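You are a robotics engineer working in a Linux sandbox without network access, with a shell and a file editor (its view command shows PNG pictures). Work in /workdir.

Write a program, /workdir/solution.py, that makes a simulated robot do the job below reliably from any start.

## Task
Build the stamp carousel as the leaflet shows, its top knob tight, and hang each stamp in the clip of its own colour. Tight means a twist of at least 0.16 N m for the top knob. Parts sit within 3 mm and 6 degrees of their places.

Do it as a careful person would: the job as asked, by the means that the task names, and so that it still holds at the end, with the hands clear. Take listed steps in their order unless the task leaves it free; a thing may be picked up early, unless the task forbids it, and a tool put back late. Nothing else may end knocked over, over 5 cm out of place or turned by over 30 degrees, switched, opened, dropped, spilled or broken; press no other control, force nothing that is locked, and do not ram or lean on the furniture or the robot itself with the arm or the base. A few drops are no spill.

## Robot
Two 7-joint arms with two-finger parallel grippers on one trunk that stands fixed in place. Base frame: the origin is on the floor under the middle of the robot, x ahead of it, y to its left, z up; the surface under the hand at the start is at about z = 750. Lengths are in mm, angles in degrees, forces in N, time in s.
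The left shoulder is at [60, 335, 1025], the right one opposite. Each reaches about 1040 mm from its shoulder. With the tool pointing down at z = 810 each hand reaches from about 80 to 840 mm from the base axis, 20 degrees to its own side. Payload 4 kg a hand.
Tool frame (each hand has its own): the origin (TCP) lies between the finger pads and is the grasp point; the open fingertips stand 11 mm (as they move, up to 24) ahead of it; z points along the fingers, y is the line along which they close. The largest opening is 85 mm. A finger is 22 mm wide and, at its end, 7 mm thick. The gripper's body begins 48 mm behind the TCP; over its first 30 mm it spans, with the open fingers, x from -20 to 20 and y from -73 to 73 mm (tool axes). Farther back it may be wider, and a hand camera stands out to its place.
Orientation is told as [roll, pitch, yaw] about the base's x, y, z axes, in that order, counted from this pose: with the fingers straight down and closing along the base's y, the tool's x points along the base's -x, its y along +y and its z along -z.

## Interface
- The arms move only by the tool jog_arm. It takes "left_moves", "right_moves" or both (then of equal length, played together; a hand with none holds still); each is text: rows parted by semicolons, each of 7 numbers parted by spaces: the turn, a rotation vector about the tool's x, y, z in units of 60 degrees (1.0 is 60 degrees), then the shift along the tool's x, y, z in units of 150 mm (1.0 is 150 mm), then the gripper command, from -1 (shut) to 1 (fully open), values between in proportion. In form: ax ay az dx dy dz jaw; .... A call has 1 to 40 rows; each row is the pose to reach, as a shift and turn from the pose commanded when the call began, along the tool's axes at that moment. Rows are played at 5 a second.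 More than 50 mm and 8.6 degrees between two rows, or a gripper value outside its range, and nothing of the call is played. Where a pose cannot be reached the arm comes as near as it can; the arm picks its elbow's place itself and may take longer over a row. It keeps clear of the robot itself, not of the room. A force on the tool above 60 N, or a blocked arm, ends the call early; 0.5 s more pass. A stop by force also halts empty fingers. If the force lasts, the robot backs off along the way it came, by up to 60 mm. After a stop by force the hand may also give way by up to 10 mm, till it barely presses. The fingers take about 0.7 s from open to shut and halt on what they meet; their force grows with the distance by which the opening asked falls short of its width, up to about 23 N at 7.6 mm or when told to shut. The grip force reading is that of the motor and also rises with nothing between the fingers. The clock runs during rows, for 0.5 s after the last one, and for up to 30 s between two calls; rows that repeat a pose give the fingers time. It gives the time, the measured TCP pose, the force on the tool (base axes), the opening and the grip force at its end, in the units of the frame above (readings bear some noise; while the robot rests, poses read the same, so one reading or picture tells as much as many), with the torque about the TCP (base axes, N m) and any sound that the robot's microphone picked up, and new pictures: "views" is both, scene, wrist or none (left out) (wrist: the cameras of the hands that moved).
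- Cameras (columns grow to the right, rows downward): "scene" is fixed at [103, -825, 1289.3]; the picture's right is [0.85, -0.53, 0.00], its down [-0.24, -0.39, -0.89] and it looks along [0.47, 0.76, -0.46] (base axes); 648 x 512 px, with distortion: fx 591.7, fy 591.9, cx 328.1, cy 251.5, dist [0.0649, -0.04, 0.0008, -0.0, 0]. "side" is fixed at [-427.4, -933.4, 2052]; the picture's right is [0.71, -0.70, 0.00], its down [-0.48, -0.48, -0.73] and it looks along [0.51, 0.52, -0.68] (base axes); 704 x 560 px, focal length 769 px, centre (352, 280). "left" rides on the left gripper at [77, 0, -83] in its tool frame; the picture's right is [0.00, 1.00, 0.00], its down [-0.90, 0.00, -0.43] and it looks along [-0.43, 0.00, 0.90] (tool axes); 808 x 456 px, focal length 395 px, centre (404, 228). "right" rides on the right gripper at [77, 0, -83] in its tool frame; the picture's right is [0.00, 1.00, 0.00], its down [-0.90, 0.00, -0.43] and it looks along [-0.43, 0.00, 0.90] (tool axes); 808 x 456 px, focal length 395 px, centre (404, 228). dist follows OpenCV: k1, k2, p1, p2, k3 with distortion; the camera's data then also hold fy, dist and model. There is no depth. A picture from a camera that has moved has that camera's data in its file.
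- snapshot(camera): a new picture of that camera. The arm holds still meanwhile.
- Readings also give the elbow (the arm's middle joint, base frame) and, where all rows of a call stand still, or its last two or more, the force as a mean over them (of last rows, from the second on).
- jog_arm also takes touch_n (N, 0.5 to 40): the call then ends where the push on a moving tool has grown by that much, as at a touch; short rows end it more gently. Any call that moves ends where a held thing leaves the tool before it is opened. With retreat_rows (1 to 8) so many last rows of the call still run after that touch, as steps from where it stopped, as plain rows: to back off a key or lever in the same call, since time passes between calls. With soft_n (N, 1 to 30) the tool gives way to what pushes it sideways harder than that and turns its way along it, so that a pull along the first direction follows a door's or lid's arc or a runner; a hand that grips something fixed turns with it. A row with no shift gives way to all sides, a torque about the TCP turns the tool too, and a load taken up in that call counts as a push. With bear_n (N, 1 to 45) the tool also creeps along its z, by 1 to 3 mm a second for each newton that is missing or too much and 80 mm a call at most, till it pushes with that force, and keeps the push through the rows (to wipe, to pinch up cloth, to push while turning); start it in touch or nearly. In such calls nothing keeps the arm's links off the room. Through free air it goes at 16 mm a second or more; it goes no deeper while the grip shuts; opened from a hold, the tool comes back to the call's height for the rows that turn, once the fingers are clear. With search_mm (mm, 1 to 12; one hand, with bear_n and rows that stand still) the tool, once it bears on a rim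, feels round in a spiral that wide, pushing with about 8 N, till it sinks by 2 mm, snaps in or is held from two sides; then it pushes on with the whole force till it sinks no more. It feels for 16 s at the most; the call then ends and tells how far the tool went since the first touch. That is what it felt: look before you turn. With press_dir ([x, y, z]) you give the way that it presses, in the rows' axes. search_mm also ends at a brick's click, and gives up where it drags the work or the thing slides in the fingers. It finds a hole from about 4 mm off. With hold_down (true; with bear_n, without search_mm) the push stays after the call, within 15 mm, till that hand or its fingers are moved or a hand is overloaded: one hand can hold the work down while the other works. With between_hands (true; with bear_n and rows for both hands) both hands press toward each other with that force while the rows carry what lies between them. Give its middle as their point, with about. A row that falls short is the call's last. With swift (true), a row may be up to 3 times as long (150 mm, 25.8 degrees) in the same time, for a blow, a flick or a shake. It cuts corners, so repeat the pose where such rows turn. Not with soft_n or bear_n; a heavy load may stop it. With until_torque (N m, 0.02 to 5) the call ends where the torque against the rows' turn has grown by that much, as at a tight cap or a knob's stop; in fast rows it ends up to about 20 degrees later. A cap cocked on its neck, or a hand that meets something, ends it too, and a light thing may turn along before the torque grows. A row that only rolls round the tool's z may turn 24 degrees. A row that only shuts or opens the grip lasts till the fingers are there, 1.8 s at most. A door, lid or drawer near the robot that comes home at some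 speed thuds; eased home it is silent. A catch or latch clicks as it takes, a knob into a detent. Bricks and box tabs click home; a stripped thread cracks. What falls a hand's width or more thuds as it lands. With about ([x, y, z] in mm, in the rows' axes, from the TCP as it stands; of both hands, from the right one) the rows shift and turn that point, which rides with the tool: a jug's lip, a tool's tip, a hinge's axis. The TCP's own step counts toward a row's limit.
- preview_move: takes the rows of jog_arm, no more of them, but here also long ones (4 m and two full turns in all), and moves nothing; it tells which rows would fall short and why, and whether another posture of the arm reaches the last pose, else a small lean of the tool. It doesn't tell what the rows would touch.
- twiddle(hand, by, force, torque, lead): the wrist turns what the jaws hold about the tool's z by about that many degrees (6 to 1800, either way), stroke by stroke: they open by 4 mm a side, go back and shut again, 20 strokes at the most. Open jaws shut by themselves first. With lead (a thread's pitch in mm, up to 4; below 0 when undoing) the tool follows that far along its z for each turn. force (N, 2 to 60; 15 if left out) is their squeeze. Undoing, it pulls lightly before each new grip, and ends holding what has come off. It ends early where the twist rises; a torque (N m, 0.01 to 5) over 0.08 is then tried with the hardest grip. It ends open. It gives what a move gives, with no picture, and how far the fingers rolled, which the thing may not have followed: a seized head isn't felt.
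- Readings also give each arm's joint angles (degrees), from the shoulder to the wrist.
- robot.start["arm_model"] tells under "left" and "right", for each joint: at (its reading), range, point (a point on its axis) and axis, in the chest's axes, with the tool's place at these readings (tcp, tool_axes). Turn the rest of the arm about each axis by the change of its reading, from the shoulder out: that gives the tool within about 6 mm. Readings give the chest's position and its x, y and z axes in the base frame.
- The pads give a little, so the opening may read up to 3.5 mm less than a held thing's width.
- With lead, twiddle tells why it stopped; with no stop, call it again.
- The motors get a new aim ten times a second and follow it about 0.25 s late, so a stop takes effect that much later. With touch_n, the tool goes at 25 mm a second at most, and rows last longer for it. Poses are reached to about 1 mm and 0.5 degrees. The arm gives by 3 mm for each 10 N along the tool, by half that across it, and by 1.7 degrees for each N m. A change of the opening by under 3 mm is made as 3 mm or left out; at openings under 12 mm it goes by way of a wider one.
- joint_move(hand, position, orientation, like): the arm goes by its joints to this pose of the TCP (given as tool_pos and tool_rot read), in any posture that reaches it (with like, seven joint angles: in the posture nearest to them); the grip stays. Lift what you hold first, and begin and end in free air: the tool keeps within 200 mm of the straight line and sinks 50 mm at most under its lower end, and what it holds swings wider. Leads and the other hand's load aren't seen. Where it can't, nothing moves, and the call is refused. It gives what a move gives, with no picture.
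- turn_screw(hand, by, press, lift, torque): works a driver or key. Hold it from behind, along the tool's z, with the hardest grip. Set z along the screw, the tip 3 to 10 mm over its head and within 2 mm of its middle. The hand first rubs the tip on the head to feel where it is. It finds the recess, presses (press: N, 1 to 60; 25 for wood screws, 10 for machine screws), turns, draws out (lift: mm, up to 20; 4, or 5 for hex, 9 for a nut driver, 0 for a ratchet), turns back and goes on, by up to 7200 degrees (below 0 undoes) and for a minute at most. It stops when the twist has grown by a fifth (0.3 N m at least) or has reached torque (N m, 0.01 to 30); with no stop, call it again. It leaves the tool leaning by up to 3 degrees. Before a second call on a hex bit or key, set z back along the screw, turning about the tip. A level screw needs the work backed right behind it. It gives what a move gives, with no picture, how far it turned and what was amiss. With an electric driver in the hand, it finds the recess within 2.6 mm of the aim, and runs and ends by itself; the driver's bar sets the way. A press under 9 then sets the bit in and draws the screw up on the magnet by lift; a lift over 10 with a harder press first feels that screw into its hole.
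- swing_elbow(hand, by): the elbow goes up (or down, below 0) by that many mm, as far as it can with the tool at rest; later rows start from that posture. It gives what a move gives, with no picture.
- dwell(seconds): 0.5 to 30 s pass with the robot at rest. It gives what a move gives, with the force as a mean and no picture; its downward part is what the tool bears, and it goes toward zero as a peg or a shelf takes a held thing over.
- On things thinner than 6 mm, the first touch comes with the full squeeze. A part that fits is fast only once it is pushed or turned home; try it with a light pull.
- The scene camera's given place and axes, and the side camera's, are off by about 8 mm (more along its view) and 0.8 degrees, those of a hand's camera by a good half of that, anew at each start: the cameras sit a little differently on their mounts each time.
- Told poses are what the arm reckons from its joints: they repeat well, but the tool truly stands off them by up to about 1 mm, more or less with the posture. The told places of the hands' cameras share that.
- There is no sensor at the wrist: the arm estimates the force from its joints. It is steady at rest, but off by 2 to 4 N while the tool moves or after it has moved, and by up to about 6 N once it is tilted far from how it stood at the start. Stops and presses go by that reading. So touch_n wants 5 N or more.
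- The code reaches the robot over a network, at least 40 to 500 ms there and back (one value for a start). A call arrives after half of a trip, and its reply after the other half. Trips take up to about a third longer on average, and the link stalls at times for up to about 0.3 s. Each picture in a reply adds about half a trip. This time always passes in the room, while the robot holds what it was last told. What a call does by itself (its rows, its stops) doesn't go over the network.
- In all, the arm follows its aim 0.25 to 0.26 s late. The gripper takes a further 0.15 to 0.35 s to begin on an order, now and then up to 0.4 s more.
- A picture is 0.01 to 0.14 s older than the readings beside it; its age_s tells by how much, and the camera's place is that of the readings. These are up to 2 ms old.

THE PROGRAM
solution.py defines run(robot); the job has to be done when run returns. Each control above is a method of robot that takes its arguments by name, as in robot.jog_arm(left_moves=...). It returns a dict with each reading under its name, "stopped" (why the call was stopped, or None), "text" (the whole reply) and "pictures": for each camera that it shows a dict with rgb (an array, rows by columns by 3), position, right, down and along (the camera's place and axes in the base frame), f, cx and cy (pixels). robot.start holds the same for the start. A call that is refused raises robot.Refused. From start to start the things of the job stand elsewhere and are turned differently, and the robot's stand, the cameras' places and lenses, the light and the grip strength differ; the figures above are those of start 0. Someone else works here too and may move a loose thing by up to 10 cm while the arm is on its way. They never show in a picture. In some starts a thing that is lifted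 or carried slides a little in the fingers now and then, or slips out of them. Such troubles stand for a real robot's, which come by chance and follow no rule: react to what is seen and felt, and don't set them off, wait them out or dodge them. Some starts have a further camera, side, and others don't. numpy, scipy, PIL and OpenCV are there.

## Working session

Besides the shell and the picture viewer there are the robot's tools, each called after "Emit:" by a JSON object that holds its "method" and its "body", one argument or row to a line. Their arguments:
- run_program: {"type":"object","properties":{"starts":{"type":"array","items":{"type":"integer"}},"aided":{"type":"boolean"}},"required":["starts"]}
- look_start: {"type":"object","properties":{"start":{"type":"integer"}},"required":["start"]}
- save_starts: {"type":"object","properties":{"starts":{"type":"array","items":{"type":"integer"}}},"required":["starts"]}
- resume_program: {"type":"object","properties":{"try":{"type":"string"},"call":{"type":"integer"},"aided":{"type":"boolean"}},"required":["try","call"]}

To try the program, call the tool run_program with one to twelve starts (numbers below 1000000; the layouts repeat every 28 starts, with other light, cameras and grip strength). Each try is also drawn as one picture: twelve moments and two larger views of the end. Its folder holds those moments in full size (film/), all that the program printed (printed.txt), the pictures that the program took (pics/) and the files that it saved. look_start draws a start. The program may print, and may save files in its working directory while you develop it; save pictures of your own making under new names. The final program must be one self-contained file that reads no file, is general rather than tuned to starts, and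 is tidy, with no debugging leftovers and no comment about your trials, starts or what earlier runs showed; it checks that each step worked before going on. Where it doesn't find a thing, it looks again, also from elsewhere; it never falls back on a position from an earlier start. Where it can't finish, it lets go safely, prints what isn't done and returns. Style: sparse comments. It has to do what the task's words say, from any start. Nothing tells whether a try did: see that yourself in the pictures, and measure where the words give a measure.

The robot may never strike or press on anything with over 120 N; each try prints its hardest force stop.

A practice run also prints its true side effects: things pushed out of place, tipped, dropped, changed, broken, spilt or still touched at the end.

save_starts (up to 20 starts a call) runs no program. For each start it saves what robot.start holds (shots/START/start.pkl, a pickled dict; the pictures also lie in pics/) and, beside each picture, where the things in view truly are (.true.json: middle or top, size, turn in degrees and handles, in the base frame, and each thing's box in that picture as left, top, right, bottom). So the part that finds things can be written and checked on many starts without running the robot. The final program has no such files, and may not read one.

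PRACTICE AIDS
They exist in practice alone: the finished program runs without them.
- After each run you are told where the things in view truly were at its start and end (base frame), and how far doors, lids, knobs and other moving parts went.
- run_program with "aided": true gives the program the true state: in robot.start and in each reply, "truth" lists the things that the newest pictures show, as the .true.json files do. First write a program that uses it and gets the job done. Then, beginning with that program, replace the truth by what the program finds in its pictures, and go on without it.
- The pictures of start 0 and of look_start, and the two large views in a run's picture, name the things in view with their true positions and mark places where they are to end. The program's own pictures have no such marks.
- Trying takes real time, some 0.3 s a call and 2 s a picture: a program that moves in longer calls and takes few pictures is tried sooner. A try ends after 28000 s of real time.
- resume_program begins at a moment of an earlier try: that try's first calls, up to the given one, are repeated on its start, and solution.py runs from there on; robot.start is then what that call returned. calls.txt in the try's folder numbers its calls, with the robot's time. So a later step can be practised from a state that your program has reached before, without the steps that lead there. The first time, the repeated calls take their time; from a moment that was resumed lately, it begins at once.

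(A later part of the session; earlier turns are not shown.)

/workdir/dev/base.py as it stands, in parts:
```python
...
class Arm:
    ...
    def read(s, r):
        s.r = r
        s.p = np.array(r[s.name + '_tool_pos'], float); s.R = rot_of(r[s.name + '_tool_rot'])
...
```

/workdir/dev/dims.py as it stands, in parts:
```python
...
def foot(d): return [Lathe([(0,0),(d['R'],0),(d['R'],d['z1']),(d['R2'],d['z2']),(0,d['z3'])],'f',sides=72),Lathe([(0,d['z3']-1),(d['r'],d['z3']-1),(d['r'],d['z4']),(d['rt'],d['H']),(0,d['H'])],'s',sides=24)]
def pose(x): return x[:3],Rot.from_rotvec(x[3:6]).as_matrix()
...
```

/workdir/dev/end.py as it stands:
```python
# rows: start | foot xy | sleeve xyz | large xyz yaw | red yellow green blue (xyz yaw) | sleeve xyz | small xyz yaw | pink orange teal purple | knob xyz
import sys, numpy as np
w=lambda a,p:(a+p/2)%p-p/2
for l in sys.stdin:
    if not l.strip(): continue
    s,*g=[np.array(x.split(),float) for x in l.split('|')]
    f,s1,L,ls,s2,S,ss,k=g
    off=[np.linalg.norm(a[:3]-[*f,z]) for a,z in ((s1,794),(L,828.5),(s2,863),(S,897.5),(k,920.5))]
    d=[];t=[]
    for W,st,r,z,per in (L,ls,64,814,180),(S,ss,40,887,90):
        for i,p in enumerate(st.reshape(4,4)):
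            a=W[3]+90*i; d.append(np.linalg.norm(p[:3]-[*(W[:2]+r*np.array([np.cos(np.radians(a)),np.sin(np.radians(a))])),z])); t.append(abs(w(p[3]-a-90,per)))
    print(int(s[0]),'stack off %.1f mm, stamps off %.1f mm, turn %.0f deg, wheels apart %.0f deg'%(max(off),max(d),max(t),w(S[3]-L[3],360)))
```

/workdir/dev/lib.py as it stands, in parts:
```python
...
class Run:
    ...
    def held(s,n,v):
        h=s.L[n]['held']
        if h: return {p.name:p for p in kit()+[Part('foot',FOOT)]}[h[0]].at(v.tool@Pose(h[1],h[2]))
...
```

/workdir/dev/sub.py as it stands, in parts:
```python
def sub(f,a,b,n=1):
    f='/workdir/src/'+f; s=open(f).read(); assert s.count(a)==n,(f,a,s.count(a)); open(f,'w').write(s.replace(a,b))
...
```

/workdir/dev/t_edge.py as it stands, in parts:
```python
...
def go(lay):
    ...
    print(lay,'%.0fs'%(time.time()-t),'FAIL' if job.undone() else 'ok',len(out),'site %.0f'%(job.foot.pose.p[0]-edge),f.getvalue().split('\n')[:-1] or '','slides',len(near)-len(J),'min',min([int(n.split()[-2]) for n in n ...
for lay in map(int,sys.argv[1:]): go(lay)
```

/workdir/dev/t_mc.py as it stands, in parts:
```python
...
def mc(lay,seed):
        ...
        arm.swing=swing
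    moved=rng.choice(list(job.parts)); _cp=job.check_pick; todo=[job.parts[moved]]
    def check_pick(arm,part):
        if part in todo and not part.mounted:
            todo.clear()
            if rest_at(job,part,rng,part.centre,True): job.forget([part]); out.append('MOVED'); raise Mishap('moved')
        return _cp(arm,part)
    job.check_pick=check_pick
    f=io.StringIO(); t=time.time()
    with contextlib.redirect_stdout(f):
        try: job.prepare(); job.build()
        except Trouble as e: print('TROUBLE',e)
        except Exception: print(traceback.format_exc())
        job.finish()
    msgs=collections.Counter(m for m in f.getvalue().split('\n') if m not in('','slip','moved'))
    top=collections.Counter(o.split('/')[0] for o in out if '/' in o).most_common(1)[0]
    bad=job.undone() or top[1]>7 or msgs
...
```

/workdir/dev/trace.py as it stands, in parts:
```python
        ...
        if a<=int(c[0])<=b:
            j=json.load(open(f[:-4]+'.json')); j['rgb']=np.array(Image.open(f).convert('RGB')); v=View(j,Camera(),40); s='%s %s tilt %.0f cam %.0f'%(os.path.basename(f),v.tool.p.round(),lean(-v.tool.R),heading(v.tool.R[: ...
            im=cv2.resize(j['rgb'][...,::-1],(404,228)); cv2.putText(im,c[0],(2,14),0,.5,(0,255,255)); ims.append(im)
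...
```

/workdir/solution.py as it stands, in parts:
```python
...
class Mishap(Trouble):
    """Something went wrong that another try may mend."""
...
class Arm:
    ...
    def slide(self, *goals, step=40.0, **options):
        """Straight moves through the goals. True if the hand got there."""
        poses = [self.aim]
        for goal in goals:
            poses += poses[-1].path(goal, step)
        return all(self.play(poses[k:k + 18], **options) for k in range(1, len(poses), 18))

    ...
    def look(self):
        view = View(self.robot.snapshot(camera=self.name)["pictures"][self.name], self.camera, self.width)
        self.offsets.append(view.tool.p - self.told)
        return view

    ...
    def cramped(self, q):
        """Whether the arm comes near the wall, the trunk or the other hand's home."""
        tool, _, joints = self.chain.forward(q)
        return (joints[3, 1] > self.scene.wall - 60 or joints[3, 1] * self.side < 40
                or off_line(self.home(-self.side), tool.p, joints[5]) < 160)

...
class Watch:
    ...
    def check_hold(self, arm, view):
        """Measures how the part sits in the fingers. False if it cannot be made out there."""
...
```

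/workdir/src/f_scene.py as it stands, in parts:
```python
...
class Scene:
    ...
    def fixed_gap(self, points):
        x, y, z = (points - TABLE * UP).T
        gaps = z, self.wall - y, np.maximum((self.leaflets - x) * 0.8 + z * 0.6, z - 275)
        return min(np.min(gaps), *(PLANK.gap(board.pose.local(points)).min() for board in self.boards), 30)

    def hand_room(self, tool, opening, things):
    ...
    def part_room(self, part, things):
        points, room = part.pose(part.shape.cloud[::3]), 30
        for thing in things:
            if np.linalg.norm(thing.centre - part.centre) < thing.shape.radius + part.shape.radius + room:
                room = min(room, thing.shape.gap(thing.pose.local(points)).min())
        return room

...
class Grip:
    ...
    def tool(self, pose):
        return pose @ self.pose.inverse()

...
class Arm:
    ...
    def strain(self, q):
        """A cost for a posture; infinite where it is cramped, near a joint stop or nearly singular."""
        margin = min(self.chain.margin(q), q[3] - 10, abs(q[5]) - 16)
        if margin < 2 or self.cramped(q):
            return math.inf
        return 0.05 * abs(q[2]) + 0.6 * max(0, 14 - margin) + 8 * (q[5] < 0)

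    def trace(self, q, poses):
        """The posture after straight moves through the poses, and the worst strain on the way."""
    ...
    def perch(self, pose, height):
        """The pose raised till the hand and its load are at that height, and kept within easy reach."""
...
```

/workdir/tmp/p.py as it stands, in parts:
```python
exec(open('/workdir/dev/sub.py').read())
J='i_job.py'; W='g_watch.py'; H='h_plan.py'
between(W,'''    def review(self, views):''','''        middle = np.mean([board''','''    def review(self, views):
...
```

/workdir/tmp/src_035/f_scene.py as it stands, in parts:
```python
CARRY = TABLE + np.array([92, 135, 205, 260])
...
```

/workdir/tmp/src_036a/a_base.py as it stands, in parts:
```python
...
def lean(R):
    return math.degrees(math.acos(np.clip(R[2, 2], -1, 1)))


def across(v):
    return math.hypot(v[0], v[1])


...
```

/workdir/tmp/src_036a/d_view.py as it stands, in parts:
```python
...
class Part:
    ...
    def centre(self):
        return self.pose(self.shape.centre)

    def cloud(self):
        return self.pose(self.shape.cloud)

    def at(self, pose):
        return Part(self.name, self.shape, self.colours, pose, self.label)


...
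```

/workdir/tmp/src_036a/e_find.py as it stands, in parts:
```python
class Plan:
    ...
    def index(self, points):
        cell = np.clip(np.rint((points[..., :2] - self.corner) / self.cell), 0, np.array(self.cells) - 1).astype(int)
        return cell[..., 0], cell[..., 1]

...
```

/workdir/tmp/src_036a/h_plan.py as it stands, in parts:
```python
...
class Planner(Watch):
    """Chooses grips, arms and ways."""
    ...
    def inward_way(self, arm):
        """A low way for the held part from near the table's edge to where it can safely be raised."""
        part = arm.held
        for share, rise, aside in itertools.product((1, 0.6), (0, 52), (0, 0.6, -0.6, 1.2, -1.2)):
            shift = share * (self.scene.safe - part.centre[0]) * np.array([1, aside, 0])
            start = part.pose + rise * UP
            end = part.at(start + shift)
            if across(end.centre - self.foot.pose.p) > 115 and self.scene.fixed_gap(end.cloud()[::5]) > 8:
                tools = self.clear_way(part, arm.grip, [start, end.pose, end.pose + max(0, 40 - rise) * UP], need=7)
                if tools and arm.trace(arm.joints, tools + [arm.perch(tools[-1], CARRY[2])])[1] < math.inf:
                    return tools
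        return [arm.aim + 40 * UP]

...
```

```bash
cd /workdir; export OMP_NUM_THREADS=1 OPENBLAS_NUM_THREADS=1; cat > dev/t_edge2.py <<'EOF'
src=open('/workdir/dev/t_edge.py').read(); exec(src[:src.index('for lay in map')])
def iw(self,arm,_f=Planner.inward_way):
    r=_f(self,arm); p=arm.held
    if len(r)==1 or r[0].p[2]>arm.aim.p[2]+5:
        print('    ',p.name,arm.name,p.centre,'lack %.0f'%(self.scene.safe-p.centre[0]),'tilt %.0f'%lean(-arm.aim.R),'strain here',arm.strain(arm.joints),arm.joints,[(o.name,o.centre.round()) for o in self.scene.parts if across(o.centre-p.centre)<170],file=sys.stderr)
        for aside in (0,.6,-.6):
            end=p.at(p.pose+(self.scene.safe-p.centre[0])*np.array([1,aside,0])); t=arm.grip.tool(end.pose)
            print('        ',aside,'foot %.0f fixed %.0f hand %.0f part %.0f'%(across(end.centre-self.foot.pose.p),self.scene.fixed_gap(end.cloud()),self.scene.hand_room(t,arm.grip.width,self.scene.parts),self.scene.part_room(end,self.scene.parts)),arm.trace(arm.joints,[t])[1],arm.trace(arm.joints,[t,arm.perch(t,CARRY[2])])[1],file=sys.stderr)
    return r
Planner.inward_way=iw
for lay in map(int,sys.argv[1:]): go(lay)
EOF
timeout 200 python dev/t_edge2.py 25 10 > tmp/e1.txt 2>&1 & timeout 200 python dev/t_edge2.py 16 > tmp/e2.txt 2>&1; wait; cat tmp/e1.txt tmp/e2.txt
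```

```text
     green stamp right [347.82 155.59 791.71] lack 95 tilt 2 strain here 0.0035681536773041755 [ 59.95  47.9    0.07  78.59  -3.14  53.37 -92.22] [('yellow stamp', array([347., 211., 762.])), ('second sleeve', array([439., 147., 784.]))]
         0 foot 182 fixed 23 hand 3 part -2 0.0037124295474256215 0.018321952701238133
         0.6 foot 236 fixed 23 hand 29 part 24 inf inf
         -0.6 foot 129 fixed 23 hand 4 part 17 0.0200086771387403 0.0200086771387403
     yellow stamp left [346.66 210.51 791.8 ] lack 96 tilt 2 strain here 2.1553093861621724 [ -9.14  32.18 -43.11 130.45  39.53  33.45 122.99] [('second sleeve', array([439., 147., 784.]))]
         0 foot 234 fixed 23 hand 16 part 30 2.1645151584892086 inf
         0.6 foot 290 fixed 23 hand 29 part 30 inf inf
         -0.6 foot 179 fixed 23 hand 1 part -2 2.1553093861621724 2.768849250341903
25 18s ok 23 site 197  slides 2 min 39 []
     red stamp left [407.55 318.22 815.38] lack 35 tilt 17 strain here inf [ 45.05  19.32  51.07 140.51 -57.35  16.92  -4.25] []
         0 foot 351 fixed 23 hand 30 part 30 inf inf
         0.6 foot 372 fixed 24 hand 30 part 30 inf inf
         -0.6 foot 331 fixed 23 hand 30 part 30 inf inf
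10 13s ok 15 site 183  slides 2 min 45 []
     green stamp left [336.32 226.12 791.76] lack 82 tilt 54 strain here 8.948689804251083 [ 39.21  77.21 -64.1  140.57  75.05 110.68 149.57] []
         0 foot 236 fixed 23 hand 27 part 30 9.55021919680375 inf
         0.6 foot 281 fixed 23 hand 27 part 30 inf inf
         -0.6 foot 192 fixed 24 hand 27 part 30 inf inf
16 17s ok 18 site 234  slides 2 min 53 ['J green 44 h85']
```

```bash
cd /workdir; export OMP_NUM_THREADS=1 OPENBLAS_NUM_THREADS=1; cat > tmp/e.py <<'EOF'
exec(open('dev/sub.py').read())
sub('h_plan.py','''tools + [arm.perch(tools[-1], CARRY[2])])[1] < math.inf:
                    return tools''','''tools + [arm.perch(tools[-1], CARRY[1])])[1] < math.inf:
                    return tools''')
EOF
python tmp/e.py; (timeout 200 python dev/t_edge2.py 25 > tmp/e1.txt 2>&1; timeout 250 python dev/t_mc.py 8 25 14 0 8 10 26 18 > tmp/m1.txt 2>&1) & timeout 200 python dev/t_edge2.py 16 > tmp/e2.txt 2>&1; timeout 250 python dev/t_mc.py 8 16 27 11 13 20 21 23 24 > tmp/m2.txt 2>&1; wait; cat tmp/e1.txt tmp/e2.txt tmp/m1.txt tmp/m2.txt | cut -c1-420
```

```text
     green stamp right [347.82 155.59 791.71] lack 95 tilt 2 strain here 0.0035681536773041755 [ 59.95  47.9    0.07  78.59  -3.14  53.37 -92.22] [('yellow stamp', array([347., 211., 762.])), ('second sleeve', array([439., 147., 784.]))]
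         0 foot 182 fixed 23 hand 3 part -2 0.0037124295474256215 0.018321952701238133
         0.6 foot 236 fixed 23 hand 29 part 24 inf inf
         -0.6 foot 129 fixed 23 hand 4 part 17 0.0200086771387403 0.0200086771387403
     yellow stamp left [346.66 210.51 791.8 ] lack 96 tilt 2 strain here 2.1553093861621724 [ -9.14  32.18 -43.11 130.45  39.53  33.45 122.99] [('second sleeve', array([439., 147., 784.]))]
         0 foot 234 fixed 23 hand 16 part 30 2.1645151584892086 inf
         0.6 foot 290 fixed 23 hand 29 part 30 inf inf
         -0.6 foot 179 fixed 23 hand 1 part -2 2.1553093861621724 2.768849250341903
25 18s ok 23 site 197  slides 2 min 39 []
     green stamp left [336.32 226.12 791.76] lack 82 tilt 54 strain here 8.948689804251083 [ 39.21  77.21 -64.1  140.57  75.05 110.68 149.57] []
         0 foot 236 fixed 23 hand 27 part 30 9.55021919680375 inf
         0.6 foot 281 fixed 23 hand 27 part 30 inf inf
         -0.6 foot 192 fixed 24 hand 27 part 30 inf inf
16 17s ok 18 site 234  slides 2 min 53 ['J green 44 h85']
25 8 19s ok 27 ('blue', 4)  
14 8 13s ok 20 ('blue', 3)  
0 8 26s ok 28 ('knob', 5)  
8 8 15s ok 20 ('teal', 3)  
10 8 16s ok 20 ('larg', 3)  
26 8 32s ok 26 ('gree', 4)  
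18 8 53s ok 31 ('blue', 4)  
16 8 20s ok 26 ('teal', 4)  
```

```bash
cd /workdir; export OMP_NUM_THREADS=1 OPENBLAS_NUM_THREADS=1; cat > tmp/dbg27.py <<'EOF'
import faulthandler,sys; faulthandler.dump_traceback_later(50,exit=True)
sys.argv=['x','8','27']; src=open('/workdir/dev/t_mc.py').read().replace("f=io.StringIO(); t=time.time()","f=io.StringIO(); t=time.time(); import threading; threading.Timer(48,lambda:print(out,f.getvalue(),file=sys.stderr)).start()")
exec(src)
EOF
timeout 70 python tmp/dbg27.py 2>&1 | cut -c1-1500
```

```text
['red /l L87 t-90', 'firs/r t0', 'larg/l t0', 'blue/l t0', 'yell/l t0', 'gree/l L87 t-115', 'gree/l L90 t45', 'gree/l t0', 'red /l L90 t58', 'red /l t0', 'seco/l t0', 'MOVED', 'seco/l t0', 'SLIP(second r50 L90)'] moved
slip
there is no way to take the second sleeve

Timeout (0:00:50)!
Thread 0x00007fe531d36780 (most recent call first):
  File "src/f_scene.py", line 49 in hand_room
  File "src/h_plan.py", line 26 in <genexpr>
  File "src/h_plan.py", line 26 in rated
  File "src/h_plan.py", line 56 in pinches
  File "src/i_job.py", line 92 in drag
  File "src/i_job.py", line 107 in make_room
  File "src/i_job.py", line 268 in fetch
  File "src/i_job.py", line 285 in mount
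  File "src/i_job.py", line 337 in stack
  File "src/i_job.py", line 376 in build
  File "<string>", line 50 in mc
  File "<string>", line 60 in <module>
  File "/workdir/tmp/dbg27.py", line 3 in <module>
```

```bash
cd /workdir; export OMP_NUM_THREADS=1 OPENBLAS_NUM_THREADS=1; cat > tmp/e.py <<'EOF'
exec(open('dev/sub.py').read())
sub('h_plan.py','''                if tools and arm.trace(arm.joints, tools + [arm.perch(tools[-1], CARRY[1])])[1] < math.inf:
                    return tools
''','''                posture, strain = arm.trace(arm.joints, tools) if tools else (None, math.inf)
                raised = arm.trace(posture, [arm.perch(tools[-1], CARRY[1])])[0] if strain < math.inf else None
                if raised is not None and not arm.cramped(raised):
                    return tools
''')
EOF
python tmp/e.py; timeout 100 python dev/t_edge.py 25 26 > tmp/e1.txt 2>&1 & timeout 100 python dev/t_edge.py 16 10 > tmp/e2.txt 2>&1; wait; cat tmp/e1.txt tmp/e2.txt; dev/build.sh; awk 'length>130' solution.py; rm -rf tmp/src_036; cp -r src tmp/src_036; diff -r tmp/src_035 src
```

```text
25 18s ok 23 site 197  slides 2 min 39 []
26 13s ok 16 site 194  slides 6 min 37 []
16 17s ok 18 site 234  slides 2 min 53 ['J green 44 h85']
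10 13s ok 15 site 183  slides 2 min 45 []
diff -r tmp/src_035/f_scene.py src/f_scene.py
12c12,13
<         self.front, self.back, self.leaflets, self.wall = -math.inf, math.inf, math.inf, math.inf
---
>         self.front = self.safe = -math.inf
>         self.back = self.leaflets = self.wall = math.inf
19c20,21
<         self.leaflets = self.back
---
>         # What falls in front of the safe line may go over the table's edge.
>         self.leaflets, self.safe = self.back, middle[0] - 90
275,276c277,278
<     def transits(self, pose, posture, route, righted=(False, False)):
<         """Ways to the route's hover, the lowest first: up, across by the joints, down."""
---
>     def transits(self, pose, posture, route, righted=(False, False), front=-math.inf):
>         """Ways to the route's hover that do not swing out past the front, the lowest first: up, across by the joints, down."""
281a284
>             direct &= places[:, 0].min() > min(front, up.p[0] - 15, over.p[0] - 15)
302,304c305,307
<         """Where a tilted hand finds no way as it is, it is righted for the crossing."""
<         refused = None
<         for righted in (False, False), (True, False), (True, True), (False, True):
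---
>         """Where a tilted hand finds no way as it is, or would swing its load off the table, it is righted to cross."""
>         refused, fronts = None, [self.scene.safe - 50] * bool(self.held) + [-math.inf]
>         for front, righted in itertools.product(fronts, ((False, False), (True, False), (True, True), (False, True))):
306c309
<                 for up, over, posture in itertools.islice(self.transits(self.aim, self.joints, route, righted), 3):
---
>                 for up, over, posture in itertools.islice(self.transits(self.aim, self.joints, route, righted, front), 3):
diff -r tmp/src_035/g_watch.py src/g_watch.py
192c192,193
<         places = [part.centre for part in self.missing() if part.pose is not None]
---
>         fresh = [part for part in self.missing() if self.vain_hunts.get(part, 0) < 2] or self.missing()
>         places = [part.centre for part in fresh if part.pose is not None]
210c211
<             if not self.missing():
---
>             if not set(fresh) & set(self.missing()):
diff -r tmp/src_035/h_plan.py src/h_plan.py
88a89,103
>     def inward_way(self, arm):
>         """A low way for the held part from near the table's edge to where it can safely be raised."""
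>         part = arm.held
>         for share, rise, aside in itertools.product((1, 0.6), (0, 52), (0, 0.6, -0.6, 1.2, -1.2)):
>             shift = share * (self.scene.safe - part.centre[0]) * np.array([1, aside, 0])
>             start = part.pose + rise * UP
>             end = part.at(start + shift)
>             if across(end.centre - self.foot.pose.p) > 115 and self.scene.fixed_gap(end.cloud()[::5]) > 8:
>                 tools = self.clear_way(part, arm.grip, [start, end.pose, end.pose + max(0, 40 - rise) * UP], need=7)
>                 posture, strain = arm.trace(arm.joints, tools) if tools else (None, math.inf)
>                 raised = arm.trace(posture, [arm.perch(tools[-1], CARRY[1])])[0] if strain < math.inf else None
>                 if raised is not None and not arm.cramped(raised):
>                     return tools
>         return [arm.aim + 40 * UP]
> 
147c162
<         costs += self.dice.uniform(0, self.unrest, len(costs))
---
>         costs += np.maximum(0, self.scene.safe - places[:, 0]) / 15 + self.dice.uniform(0, self.unrest, len(costs))
275c290
<         """Where to build: both arms must reach all round the spindle."""
---
>         """Where to build: both arms must reach all round the spindle, and it should not stand near the table's edge."""
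283c298,299
<             return moving + 3 * len(self.in_the_way(place)) + max(0, far - REACH)
---
>             edgy = max(0, self.scene.safe + 55 - place[0]) / 30
>             return moving + edgy + 3 * len(self.in_the_way(place)) + max(0, far - REACH)
diff -r tmp/src_035/i_job.py src/i_job.py
48,49c48,49
<         start = arm.aim
<         if not (arm.slide(start + 12 * UP, step=6) and arm.slide(start + 70 * UP)):
---
>         start, at_edge = arm.aim, arm.held.centre[0] < self.scene.safe - 25
>         if not (arm.slide(start + 12 * UP, step=6) and arm.slide(start + (30 if at_edge else 70) * UP)):
51a52,54
>         if at_edge:
>             arm.slide(*self.inward_way(arm), step=25)
>             self.check_hold(arm, arm.look())
```

```bash
cd /workdir; export OMP_NUM_THREADS=1 OPENBLAS_NUM_THREADS=1; cat > tmp/e.py <<'EOF'
exec(open('dev/sub.py').read())
sub('i_job.py','''        self.check_hold(arm, arm.look())
        if at_edge:
            arm.slide(*self.inward_way(arm), step=25)
''','''        if self.check_hold(arm, arm.look()) and at_edge:
            if not arm.slide(*self.inward_way(arm), step=25):
                raise Mishap(f"the {arm.held.name} could not be brought away from the table's edge")
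''')
EOF
python tmp/e.py; timeout 100 python dev/t_edge.py 8 > tmp/e1.txt 2>&1 & timeout 100 python dev/t_edge.py 18 > tmp/e2.txt 2>&1; wait; cat tmp/e1.txt tmp/e2.txt; dev/build.sh; awk 'length>130' solution.py; rm -rf tmp/src_036; cp -r src tmp/src_036; sed -n 47,57p src/i_job.py; python -c "print([s%28 for s in (445,512,558,598,616,671,706,739)])"
```

```text
8 17s ok 17 site 192  slides 4 min 59 []
18 17s ok 18 site 287  slides 2 min 64 ['J green 71 h144']
    def lift(self, arm):
        start, at_edge = arm.aim, arm.held.centre[0] < self.scene.safe - 25
        if not (arm.slide(start + 12 * UP, step=6) and arm.slide(start + (30 if at_edge else 70) * UP)):
            raise Mishap(f"the {arm.held.name} could not be lifted")
        if self.check_hold(arm, arm.look()) and at_edge:
            if not arm.slide(*self.inward_way(arm), step=25):
                raise Mishap(f"the {arm.held.name} could not be brought away from the table's edge")
            self.check_hold(arm, arm.look())

    def release(self, arm, back=45):
        part = arm.let_go()
[25, 8, 26, 10, 0, 27, 6, 11]
```

Emit:
{"method": "run_program", "body": {
  "starts": [445,512,558,598,616,671,706,739]
}}

```text
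start 445: the program ran to its end; ended at 1161 s after 594 calls; force stops 0; side effects: none; picture: runs/036_start445/film.png
truly, at the start (base frame, mm): carousel foot middle [621.0, -69.0, 834.0], turned -48.0 degrees; spindle sleeve middle [440.0, 147.0, 784.0], turned 32.0 degrees; large clip wheel middle [653.0, 241.0, 766.0], turned -26.0 degrees; red handled stamp middle [492.0, 121.0, 788.0], turned -157.0 degrees; yellow handled stamp middle [347.0, 210.0, 762.0], turned -98.0 degrees; green handled stamp middle [349.0, 155.0, 762.0], turned -124.0 degrees; blue handled stamp middle [692.0, 101.0, 762.0], turned -103.0 degrees; spindle sleeve middle [490.0, -405.0, 784.0], turned 46.0 degrees; small clip wheel middle [607.0, -405.0, 766.0], turned -94.0 degrees; pink handled stamp middle [448.0, -398.0, 783.0], turned -73.0 degrees; orange handled stamp middle [353.0, -372.0, 762.0], turned 179.0 degrees; teal handled stamp middle [475.0, -471.0, 783.0], turned 164.0 degrees; purple handled stamp middle [410.0, -233.0, 762.0], turned -66.0 degrees; top knob middle [500.0, -342.0, 772.0], turned 122.0 degrees; large stamp board middle [535.0, 187.0, 754.0], turned -102.0 degrees; small stamp board middle [533.0, -364.0, 754.0], turned -84.0 degrees
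truly, at the end (base frame, mm): carousel foot middle [505.0, -15.0, 834.0], turned -51.0 degrees; spindle sleeve middle [505.0, -15.0, 794.0], turned -78.0 degrees; large clip wheel middle [505.0, -14.0, 828.0], turned -74.0 degrees; red handled stamp middle [522.0, -76.0, 814.0], turned 15.0 degrees; yellow handled stamp middle [566.0, 3.0, 814.0], turned 104.0 degrees; green handled stamp middle [487.0, 47.0, 814.0], turned -163.0 degrees; blue handled stamp middle [443.0, -32.0, 814.0], turned -76.0 degrees; spindle sleeve middle [505.0, -15.0, 863.0], turned -159.0 degrees; small clip wheel middle [504.0, -15.0, 897.0], turned -29.0 degrees; pink handled stamp middle [538.0, -34.0, 887.0], turned -118.0 degrees; orange handled stamp middle [524.0, 21.0, 887.0], turned -119.0 degrees; teal handled stamp middle [469.0, 5.0, 887.0], turned 60.0 degrees; purple handled stamp middle [485.0, -49.0, 887.0], turned -120.0 degrees; top knob middle [505.0, -15.0, 921.0], turned 163.0 degrees; small stamp board middle [533.0, -364.0, 754.0], turned -84.0 degrees; large stamp board middle [535.0, 187.0, 754.0], turned -102.0 degrees
the yellow stamp is no longer where it was
the way for the blue stamp has changed
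The carousel is built and all stamps hang.

start 512: the program ran to its end; ended at 973 s after 450 calls; force stops 0; side effects: none; picture: runs/036_start512/film.png
truly, at the start (base frame, mm): carousel foot middle [584.0, 42.0, 834.0], turned 100.0 degrees; spindle sleeve middle [586.0, 194.0, 758.0], turned 174.0 degrees; large clip wheel middle [629.0, 397.0, 766.0], turned -79.0 degrees; red handled stamp middle [504.0, 411.0, 788.0], turned -98.0 degrees; yellow handled stamp middle [372.0, 430.0, 780.0], turned 1.0 degrees; green handled stamp middle [453.0, 331.0, 788.0], turned 52.0 degrees; blue handled stamp middle [427.0, 255.0, 788.0], turned 36.0 degrees; spindle sleeve middle [481.0, -181.0, 784.0], turned 155.0 degrees; small clip wheel middle [647.0, -261.0, 766.0], turned 41.0 degrees; pink handled stamp middle [581.0, -91.0, 775.0], turned 172.0 degrees; orange handled stamp middle [530.0, -250.0, 783.0], turned 174.0 degrees; teal handled stamp middle [342.0, -156.0, 762.0], turned 13.0 degrees; purple handled stamp middle [388.0, -313.0, 783.0], turned 59.0 degrees; top knob middle [542.0, -308.0, 772.0], turned -91.0 degrees; small stamp board middle [518.0, -218.0, 754.0], turned -90.0 degrees; large stamp board middle [558.0, 339.0, 754.0], turned -96.0 degrees
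truly, at the end (base frame, mm): carousel foot middle [504.0, 15.0, 834.0], turned 100.0 degrees; spindle sleeve middle [505.0, 14.0, 794.0], turned 126.0 degrees; large clip wheel middle [504.0, 15.0, 828.0], turned -90.0 degrees; red handled stamp middle [504.0, -49.0, 814.0], turned -2.0 degrees; yellow handled stamp middle [568.0, 14.0, 814.0], turned 89.0 degrees; green handled stamp middle [505.0, 79.0, 814.0], turned -180.0 degrees; blue handled stamp middle [440.0, 15.0, 814.0], turned -89.0 degrees; spindle sleeve middle [504.0, 15.0, 863.0], turned -69.0 degrees; small clip wheel middle [504.0, 15.0, 897.0], turned -48.0 degrees; pink handled stamp middle [531.0, -15.0, 887.0], turned -48.0 degrees; orange handled stamp middle [533.0, 42.0, 887.0], turned 131.0 degrees; teal handled stamp middle [477.0, 45.0, 887.0], turned 130.0 degrees; purple handled stamp middle [474.0, -12.0, 887.0], turned -138.0 degrees; top knob middle [504.0, 15.0, 921.0], turned -70.0 degrees; small stamp board middle [518.0, -218.0, 754.0], turned -90.0 degrees; large stamp board middle [558.0, 339.0, 754.0], turned -96.0 degrees
The carousel is built and all stamps hang.

start 558: the program ran to its end; ended at 1069 s after 400 calls; force stops 0; side effects: none; picture: runs/036_start558/film.png
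truly, at the start (base frame, mm): carousel foot middle [546.0, 31.0, 834.0], turned -25.0 degrees; spindle sleeve middle [435.0, 203.0, 784.0], turned -72.0 degrees; large clip wheel middle [609.0, 316.0, 765.0], turned 167.0 degrees; red handled stamp middle [333.0, 389.0, 788.0], turned -139.0 degrees; yellow handled stamp middle [413.0, 437.0, 780.0], turned 33.0 degrees; green handled stamp middle [334.0, 267.0, 788.0], turned 20.0 degrees; blue handled stamp middle [303.0, 195.0, 786.0], turned -18.0 degrees; spindle sleeve middle [363.0, -149.0, 758.0], turned 88.0 degrees; small clip wheel middle [554.0, -243.0, 766.0], turned -91.0 degrees; pink handled stamp middle [439.0, -305.0, 783.0], turned 165.0 degrees; orange handled stamp middle [477.0, -93.0, 775.0], turned 100.0 degrees; teal handled stamp middle [348.0, -38.0, 775.0], turned 11.0 degrees; purple handled stamp middle [434.0, -219.0, 783.0], turned -18.0 degrees; top knob middle [443.0, -152.0, 772.0], turned 46.0 degrees; large stamp board middle [453.0, 282.0, 754.0], turned -92.0 degrees; small stamp board middle [530.0, -228.0, 754.0], turned -90.0 degrees
truly, at the end (base frame, mm): carousel foot middle [460.0, 44.0, 834.0], turned -30.0 degrees; spindle sleeve middle [461.0, 45.0, 794.0], turned 160.0 degrees; large clip wheel middle [460.0, 44.0, 828.0], turned 23.0 degrees; red handled stamp middle [520.0, 69.0, 814.0], turned 111.0 degrees; yellow handled stamp middle [436.0, 104.0, 814.0], turned -157.0 degrees; green handled stamp middle [401.0, 20.0, 814.0], turned -68.0 degrees; blue handled stamp middle [485.0, -15.0, 814.0], turned 22.0 degrees; spindle sleeve middle [460.0, 45.0, 863.0], turned 166.0 degrees; small clip wheel middle [460.0, 45.0, 897.0], turned 71.0 degrees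; pink handled stamp middle [473.0, 83.0, 887.0], turned 159.0 degrees; orange handled stamp middle [423.0, 58.0, 887.0], turned -20.0 degrees; teal handled stamp middle [447.0, 7.0, 887.0], turned 72.0 degrees; purple handled stamp middle [498.0, 31.0, 887.0], turned -110.0 degrees; top knob middle [460.0, 44.0, 921.0], turned 81.0 degrees; large stamp board middle [453.0, 282.0, 754.0], turned -92.0 degrees; small stamp board middle [530.0, -228.0, 754.0], turned -90.0 degrees
The carousel is built and all stamps hang.

start 598: the program ran to its end; ended at 963 s after 414 calls; force stops 0; side effects: none; picture: runs/036_start598/film.png
truly, at the start (base frame, mm): carousel foot middle [637.0, -82.0, 834.0], turned -124.0 degrees; spindle sleeve middle [475.0, 94.0, 776.0], turned 148.0 degrees; large clip wheel middle [597.0, 292.0, 766.0], turned -103.0 degrees; red handled stamp middle [408.0, 318.0, 786.0], turned 149.0 degrees; yellow handled stamp middle [353.0, 119.0, 780.0], turned -124.0 degrees; green handled stamp middle [455.0, 197.0, 788.0], turned 65.0 degrees; blue handled stamp middle [605.0, 100.0, 762.0], turned -2.0 degrees; spindle sleeve middle [452.0, -242.0, 784.0], turned -174.0 degrees; small clip wheel middle [646.0, -347.0, 766.0], turned -99.0 degrees; pink handled stamp middle [558.0, -336.0, 783.0], turned 48.0 degrees; orange handled stamp middle [472.0, -382.0, 783.0], turned 122.0 degrees; teal handled stamp middle [423.0, -199.0, 783.0], turned 109.0 degrees; purple handled stamp middle [351.0, -325.0, 775.0], turned 175.0 degrees; top knob middle [611.0, -209.0, 772.0], turned -80.0 degrees; large stamp board middle [562.0, 242.0, 754.0], turned -85.0 degrees; small stamp board middle [505.0, -301.0, 754.0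], turned -90.0 degrees
truly, at the end (base frame, mm): carousel foot middle [488.0, -28.0, 834.0], turned -128.0 degrees; spindle sleeve middle [489.0, -29.0, 794.0], turned 27.0 degrees; large clip wheel middle [488.0, -28.0, 828.0], turned -139.0 degrees; red handled stamp middle [440.0, -70.0, 814.0], turned -50.0 degrees; yellow handled stamp middle [530.0, -77.0, 814.0], turned 42.0 degrees; green handled stamp middle [536.0, 14.0, 814.0], turned 130.0 degrees; blue handled stamp middle [446.0, 20.0, 814.0], turned -139.0 degrees; spindle sleeve middle [488.0, -29.0, 863.0], turned -162.0 degrees; small clip wheel middle [488.0, -28.0, 897.0], turned -96.0 degrees; pink handled stamp middle [484.0, -68.0, 887.0], turned -97.0 degrees; orange handled stamp middle [528.0, -32.0, 887.0], turned 85.0 degrees; teal handled stamp middle [493.0, 12.0, 887.0], turned -6.0 degrees; purple handled stamp middle [448.0, -24.0, 887.0], turned -97.0 degrees; top knob middle [488.0, -28.0, 921.0], turned -105.0 degrees; small stamp board middle [505.0, -301.0, 754.0], turned -90.0 degrees; large stamp board middle [562.0, 242.0, 754.0], turned -85.0 degrees
the way for the orange stamp has changed
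The carousel is built and all stamps hang.

start 616: the program ran to its end; ended at 1149 s after 490 calls; force stops 0; side effects: none; picture: runs/036_start616/film.png
truly, at the start (base frame, mm): carousel foot middle [591.0, -53.0, 834.0], turned -104.0 degrees; spindle sleeve middle [358.0, 211.0, 776.0], turned -99.0 degrees; large clip wheel middle [656.0, 272.0, 765.0], turned -111.0 degrees; red handled stamp middle [403.0, 319.0, 788.0], turned -106.0 degrees; yellow handled stamp middle [466.0, 284.0, 788.0], turned -93.0 degrees; green handled stamp middle [338.0, 191.0, 763.0], turned 57.0 degrees; blue handled stamp middle [513.0, 262.0, 788.0], turned 92.0 degrees; spindle sleeve middle [602.0, -255.0, 784.0], turned 86.0 degrees; small clip wheel middle [487.0, -371.0, 766.0], turned -22.0 degrees; pink handled stamp middle [615.0, -179.0, 762.0], turned 169.0 degrees; orange handled stamp middle [383.0, -220.0, 783.0], turned 172.0 degrees; teal handled stamp middle [393.0, -339.0, 783.0], turned 130.0 degrees; purple handled stamp middle [431.0, -196.0, 775.0], turned -89.0 degrees; top knob middle [566.0, -176.0, 765.0], turned -19.0 degrees; large stamp board middle [508.0, 241.0, 754.0], turned -87.0 degrees; small stamp board middle [503.0, -324.0, 754.0], turned -94.0 degrees
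truly, at the end (base frame, mm): carousel foot middle [476.0, 1.0, 834.0], turned -108.0 degrees; spindle sleeve middle [476.0, 2.0, 794.0], turned 25.0 degrees; large clip wheel middle [476.0, 1.0, 828.0], turned 19.0 degrees; red handled stamp middle [536.0, 22.0, 814.0], turned 109.0 degrees; yellow handled stamp middle [455.0, 62.0, 814.0], turned -162.0 degrees; green handled stamp middle [415.0, -19.0, 814.0], turned -71.0 degrees; blue handled stamp middle [496.0, -59.0, 814.0], turned 19.0 degrees; spindle sleeve middle [476.0, 2.0, 863.0], turned -133.0 degrees; small clip wheel middle [476.0, 1.0, 897.0], turned 64.0 degrees; pink handled stamp middle [494.0, 38.0, 887.0], turned 62.0 degrees; orange handled stamp middle [440.0, 19.0, 887.0], turned -119.0 degrees; teal handled stamp middle [458.0, -35.0, 887.0], turned 156.0 degrees; purple handled stamp middle [512.0, -16.0, 887.0], turned 67.0 degrees; top knob middle [476.0, 1.0, 921.0], turned -141.0 degrees; small stamp board middle [503.0, -324.0, 754.0], turned -94.0 degrees; large stamp board middle [508.0, 241.0, 754.0], turned -87.0 degrees
the large wheel slipped out of the fingers
the green stamp slipped out of the fingers
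The carousel is built and all stamps hang.

start 671: the program ran to its end; ended at 1027 s after 484 calls; force stops 0; side effects: none; picture: runs/036_start671/film.png
truly, at the start (base frame, mm): carousel foot middle [531.0, 20.0, 834.0], turned -5.0 degrees; spindle sleeve middle [640.0, 216.0, 784.0], turned 101.0 degrees; large clip wheel middle [601.0, 369.0, 766.0], turned 116.0 degrees; red handled stamp middle [478.0, 113.0, 762.0], turned 35.0 degrees; yellow handled stamp middle [440.0, 303.0, 788.0], turned 85.0 degrees; green handled stamp middle [347.0, 262.0, 762.0], turned -100.0 degrees; blue handled stamp middle [556.0, 187.0, 788.0], turned 144.0 degrees; spindle sleeve middle [493.0, -243.0, 784.0], turned 154.0 degrees; small clip wheel middle [611.0, -293.0, 766.0], turned 92.0 degrees; pink handled stamp middle [402.0, -351.0, 783.0], turned -104.0 degrees; orange handled stamp middle [502.0, -142.0, 783.0], turned -57.0 degrees; teal handled stamp middle [691.0, -188.0, 762.0], turned 87.0 degrees; purple handled stamp middle [394.0, -154.0, 783.0], turned 173.0 degrees; top knob middle [362.0, -220.0, 764.0], turned -79.0 degrees; small stamp board middle [523.0, -243.0, 754.0], turned -87.0 degrees; large stamp board middle [532.0, 271.0, 754.0], turned -79.0 degrees
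truly, at the end (base frame, mm): carousel foot middle [530.0, 19.0, 834.0], turned -4.0 degrees; spindle sleeve middle [530.0, 19.0, 794.0], turned 68.0 degrees; large clip wheel middle [530.0, 19.0, 828.0], turned 135.0 degrees; red handled stamp middle [485.0, 65.0, 814.0], turned -134.0 degrees; yellow handled stamp middle [485.0, -26.0, 814.0], turned -44.0 degrees; green handled stamp middle [575.0, -27.0, 814.0], turned 43.0 degrees; blue handled stamp middle [576.0, 64.0, 814.0], turned 136.0 degrees; spindle sleeve middle [531.0, 20.0, 863.0], turned -68.0 degrees; small clip wheel middle [531.0, 19.0, 897.0], turned -179.0 degrees; pink handled stamp middle [490.0, 19.0, 887.0], turned -179.0 degrees; orange handled stamp middle [531.0, -21.0, 887.0], turned 1.0 degrees; teal handled stamp middle [570.0, 19.0, 887.0], turned -88.0 degrees; purple handled stamp middle [530.0, 60.0, 887.0], turned 92.0 degrees; top knob middle [530.0, 19.0, 921.0], turned -131.0 degrees; large stamp board middle [532.0, 271.0, 754.0], turned -79.0 degrees; small stamp board middle [523.0, -243.0, 754.0], turned -87.0 degrees
The carousel is built and all stamps hang.

start 706: the program ran to its end; ended at 1163 s after 484 calls; force stops 0; side effects: none; picture: runs/036_start706/film.png
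truly, at the start (base frame, mm): carousel foot middle [450.0, 9.0, 834.0], turned -179.0 degrees; spindle sleeve middle [303.0, 229.0, 758.0], turned 102.0 degrees; large clip wheel middle [594.0, 199.0, 766.0], turned -128.0 degrees; red handled stamp middle [394.0, 179.0, 788.0], turned -122.0 degrees; yellow handled stamp middle [462.0, 320.0, 788.0], turned 139.0 degrees; green handled stamp middle [309.0, 156.0, 780.0], turned -20.0 degrees; blue handled stamp middle [372.0, 373.0, 762.0], turned 169.0 degrees; spindle sleeve middle [484.0, -149.0, 776.0], turned -9.0 degrees; small clip wheel middle [503.0, -323.0, 766.0], turned 162.0 degrees; pink handled stamp middle [428.0, -203.0, 783.0], turned 171.0 degrees; orange handled stamp middle [358.0, -138.0, 762.0], turned 115.0 degrees; teal handled stamp middle [387.0, -282.0, 783.0], turned -47.0 degrees; purple handled stamp middle [335.0, -352.0, 783.0], turned -145.0 degrees; top knob middle [609.0, -170.0, 764.0], turned -92.0 degrees; large stamp board middle [474.0, 239.0, 754.0], turned -77.0 degrees; small stamp board middle [450.0, -282.0, 754.0], turned -91.0 degrees
truly, at the end (base frame, mm): carousel foot middle [450.0, 9.0, 834.0], turned -179.0 degrees; spindle sleeve middle [451.0, 9.0, 794.0], turned -113.0 degrees; large clip wheel middle [450.0, 9.0, 828.0], turned -163.0 degrees; red handled stamp middle [389.0, -10.0, 814.0], turned -72.0 degrees; yellow handled stamp middle [469.0, -52.0, 814.0], turned 18.0 degrees; green handled stamp middle [511.0, 28.0, 814.0], turned 107.0 degrees; blue handled stamp middle [431.0, 70.0, 814.0], turned -162.0 degrees; spindle sleeve middle [451.0, 9.0, 863.0], turned 67.0 degrees; small clip wheel middle [450.0, 9.0, 897.0], turned -118.0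 degrees; pink handled stamp middle [431.0, -27.0, 887.0], turned -28.0 degrees; orange handled stamp middle [485.0, -10.0, 887.0], turned -28.0 degrees; teal handled stamp middle [469.0, 44.0, 887.0], turned 154.0 degrees; purple handled stamp middle [415.0, 28.0, 887.0], turned -120.0 degrees; top knob middle [450.0, 9.0, 921.0], turned 36.0 degrees; small stamp board middle [450.0, -282.0, 754.0], turned -91.0 degrees; large stamp board middle [474.0, 239.0, 754.0], turned -77.0 degrees
The carousel is built and all stamps hang.

start 739: the program ran to its end; ended at 1899 s after 797 calls; force stops 0; side effects: none; picture: runs/036_start739/film.png
truly, at the start (base frame, mm): carousel foot middle [624.0, -40.0, 834.0], turned 92.0 degrees; spindle sleeve middle [634.0, 64.0, 758.0], turned 173.0 degrees; large clip wheel middle [614.0, 321.0, 766.0], turned 8.0 degrees; red handled stamp middle [462.0, 298.0, 788.0], turned 91.0 degrees; yellow handled stamp middle [364.0, 153.0, 762.0], turned -60.0 degrees; green handled stamp middle [551.0, 60.0, 762.0], turned -154.0 degrees; blue handled stamp middle [455.0, 233.0, 788.0], turned -47.0 degrees; spindle sleeve middle [442.0, -331.0, 784.0], turned 49.0 degrees; small clip wheel middle [590.0, -346.0, 766.0], turned 155.0 degrees; pink handled stamp middle [489.0, -176.0, 762.0], turned 66.0 degrees; orange handled stamp middle [417.0, -433.0, 783.0], turned -84.0 degrees; teal handled stamp middle [354.0, -363.0, 783.0], turned 115.0 degrees; purple handled stamp middle [374.0, -192.0, 775.0], turned -133.0 degrees; top knob middle [659.0, -204.0, 764.0], turned -5.0 degrees; large stamp board middle [555.0, 214.0, 754.0], turned -97.0 degrees; small stamp board middle [487.0, -330.0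, 754.0], turned -88.0 degrees
truly, at the end (base frame, mm): carousel foot middle [490.0, 1.0, 834.0], turned 96.0 degrees; spindle sleeve middle [490.0, 1.0, 794.0], turned -9.0 degrees; large clip wheel middle [491.0, 1.0, 828.0], turned -116.0 degrees; red handled stamp middle [462.0, -56.0, 814.0], turned -27.0 degrees; yellow handled stamp middle [548.0, -28.0, 814.0], turned 64.0 degrees; green handled stamp middle [519.0, 58.0, 814.0], turned 154.0 degrees; blue handled stamp middle [433.0, 29.0, 814.0], turned -117.0 degrees; spindle sleeve middle [490.0, 1.0, 863.0], turned -178.0 degrees; small clip wheel middle [490.0, 1.0, 897.0], turned -73.0 degrees; pink handled stamp middle [501.0, -37.0, 887.0], turned 18.0 degrees; orange handled stamp middle [528.0, 12.0, 887.0], turned -74.0 degrees; teal handled stamp middle [478.0, 39.0, 887.0], turned -73.0 degrees; purple handled stamp middle [451.0, -11.0, 887.0], turned -74.0 degrees; top knob middle [490.0, 1.0, 921.0], turned 121.0 degrees; small stamp board middle [487.0, -330.0, 754.0], turned -88.0 degrees; large stamp board middle [555.0, 214.0, 754.0], turned -97.0 degrees
the first sleeve could not be taken
the blue stamp slipped out of the fingers
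the blue stamp slipped out of the fingers
the blue stamp slipped out of the fingers
the way for the knob has changed
the pink stamp slipped out of the fingers
the pink stamp slipped out of the fingers
The carousel is built and all stamps hang.
```

```bash
cd /workdir; python dev/end.py <<'EOF'
445|505 -15|505 -15 794|505 -14 828 -74|522 -76 814 15 566 3 814 104 487 47 814 -163 443 -32 814 -76|505 -15 863|504 -15 897 -29|538 -34 887 -118 524 21 887 -119 469 5 887 60 485 -49 887 -120|505 -15 921
512|504 15|505 14 794|504 15 828 -90|504 -49 814 -2 568 14 814 89 505 79 814 -180 440 15 814 -89|504 15 863|504 15 897 -48|531 -15 887 -48 533 42 887 131 477 45 887 130 474 -12 887 -138|504 15 921
558|460 44|461 45 794|460 44 828 23|520 69 814 111 436 104 814 -157 401 20 814 -68 485 -15 814 22|460 45 863|460 45 897 71|473 83 887 159 423 58 887 -20 447 7 887 72 498 31 887 -110|460 44 921
598|488 -28|489 -29 794|488 -28 828 -139|440 -70 814 -50 530 -77 814 42 536 14 814 130 446 20 814 -139|488 -29 863|488 -28 897 -96|484 -68 887 -97 528 -32 887 85 493 12 887 -6 448 -24 887 -97|488 -28 921
616|476 1|476 2 794|476 1 828 19|536 22 814 109 455 62 814 -162 415 -19 814 -71 496 -59 814 19|476 2 863|476 1 897 64|494 38 887 62 440 19 887 -119 458 -35 887 156 512 -16 887 67|476 1 921
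671|530 19|530 19 794|530 19 828 135|485 65 814 -134 485 -26 814 -44 575 -27 814 43 576 64 814 136|531 20 863|531 19 897 -179|490 19 887 -179 531 -21 887 1 570 19 887 -88 530 60 887 92|530 19 921
706|450 9|451 9 794|450 9 828 -163|389 -10 814 -72 469 -52 814 18 511 28 814 107 431 70 814 -162|451 9 863|450 9 897 -118|431 -27 887 -28 485 -10 887 -28 469 44 887 154 415 28 887 -120|450 9 921
739|490 1|490 1 794|491 1 828 -116|462 -56 814 -27 548 -28 814 64 519 58 814 154 433 29 814 -117|490 1 863|490 1 897 -73|501 -37 887 18 528 12 887 -74 478 39 887 -73 451 -11 887 -74|490 1 921
EOF
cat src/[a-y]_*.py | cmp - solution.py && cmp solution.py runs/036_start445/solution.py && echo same
python - <<'EOF'
import cv2,numpy as np,glob
ims=[]
for s in (445,512,558,598,616,671,706,739):
    f=sorted(glob.glob(f'/workdir/runs/036_start{s}/film/*'))
    im=cv2.imread(f'/workdir/runs/036_start{s}/film.png'); 
    if s==445: print(f, im.shape)
EOF
```

```text
445 stack off 1.1 mm, stamps off 1.2 mm, turn 2 deg, wheels apart 45 deg
512 stack off 1.4 mm, stamps off 1.0 mm, turn 2 deg, wheels apart 42 deg
558 stack off 1.4 mm, stamps off 1.5 mm, turn 2 deg, wheels apart 48 deg
598 stack off 1.4 mm, stamps off 0.8 mm, turn 1 deg, wheels apart 43 deg
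616 stack off 1.0 mm, stamps off 1.1 mm, turn 3 deg, wheels apart 45 deg
671 stack off 1.4 mm, stamps off 1.2 mm, turn 2 deg, wheels apart 46 deg
706 stack off 1.0 mm, stamps off 0.7 mm, turn 2 deg, wheels apart 45 deg
739 stack off 1.1 mm, stamps off 1.1 mm, turn 1 deg, wheels apart 43 deg
same
['/workdir/runs/036_start445/film/00_0s.png', '/workdir/runs/036_start445/film/01_30s.png', '/workdir/runs/036_start445/film/02_103s.png', '/workdir/runs/036_start445/film/03_137s.png', '/workdir/runs/036_start445/film/04_194s.png', '/workdir/runs/036_start445/film/05_245s.png', '/workdir/runs/036_start445/film/06_345s.png', '/workdir/runs/036_start445/film/07_432s.png', '/workdir/runs/036_start445/film/08_606s.png', '/workdir/runs/036_start445/film/09_821s.png', '/workdir/runs/036_start445/film/10_1076s.png', '/workdir/runs/036_start445/film/11_1161s.png'] (1000, 1280, 3)
```

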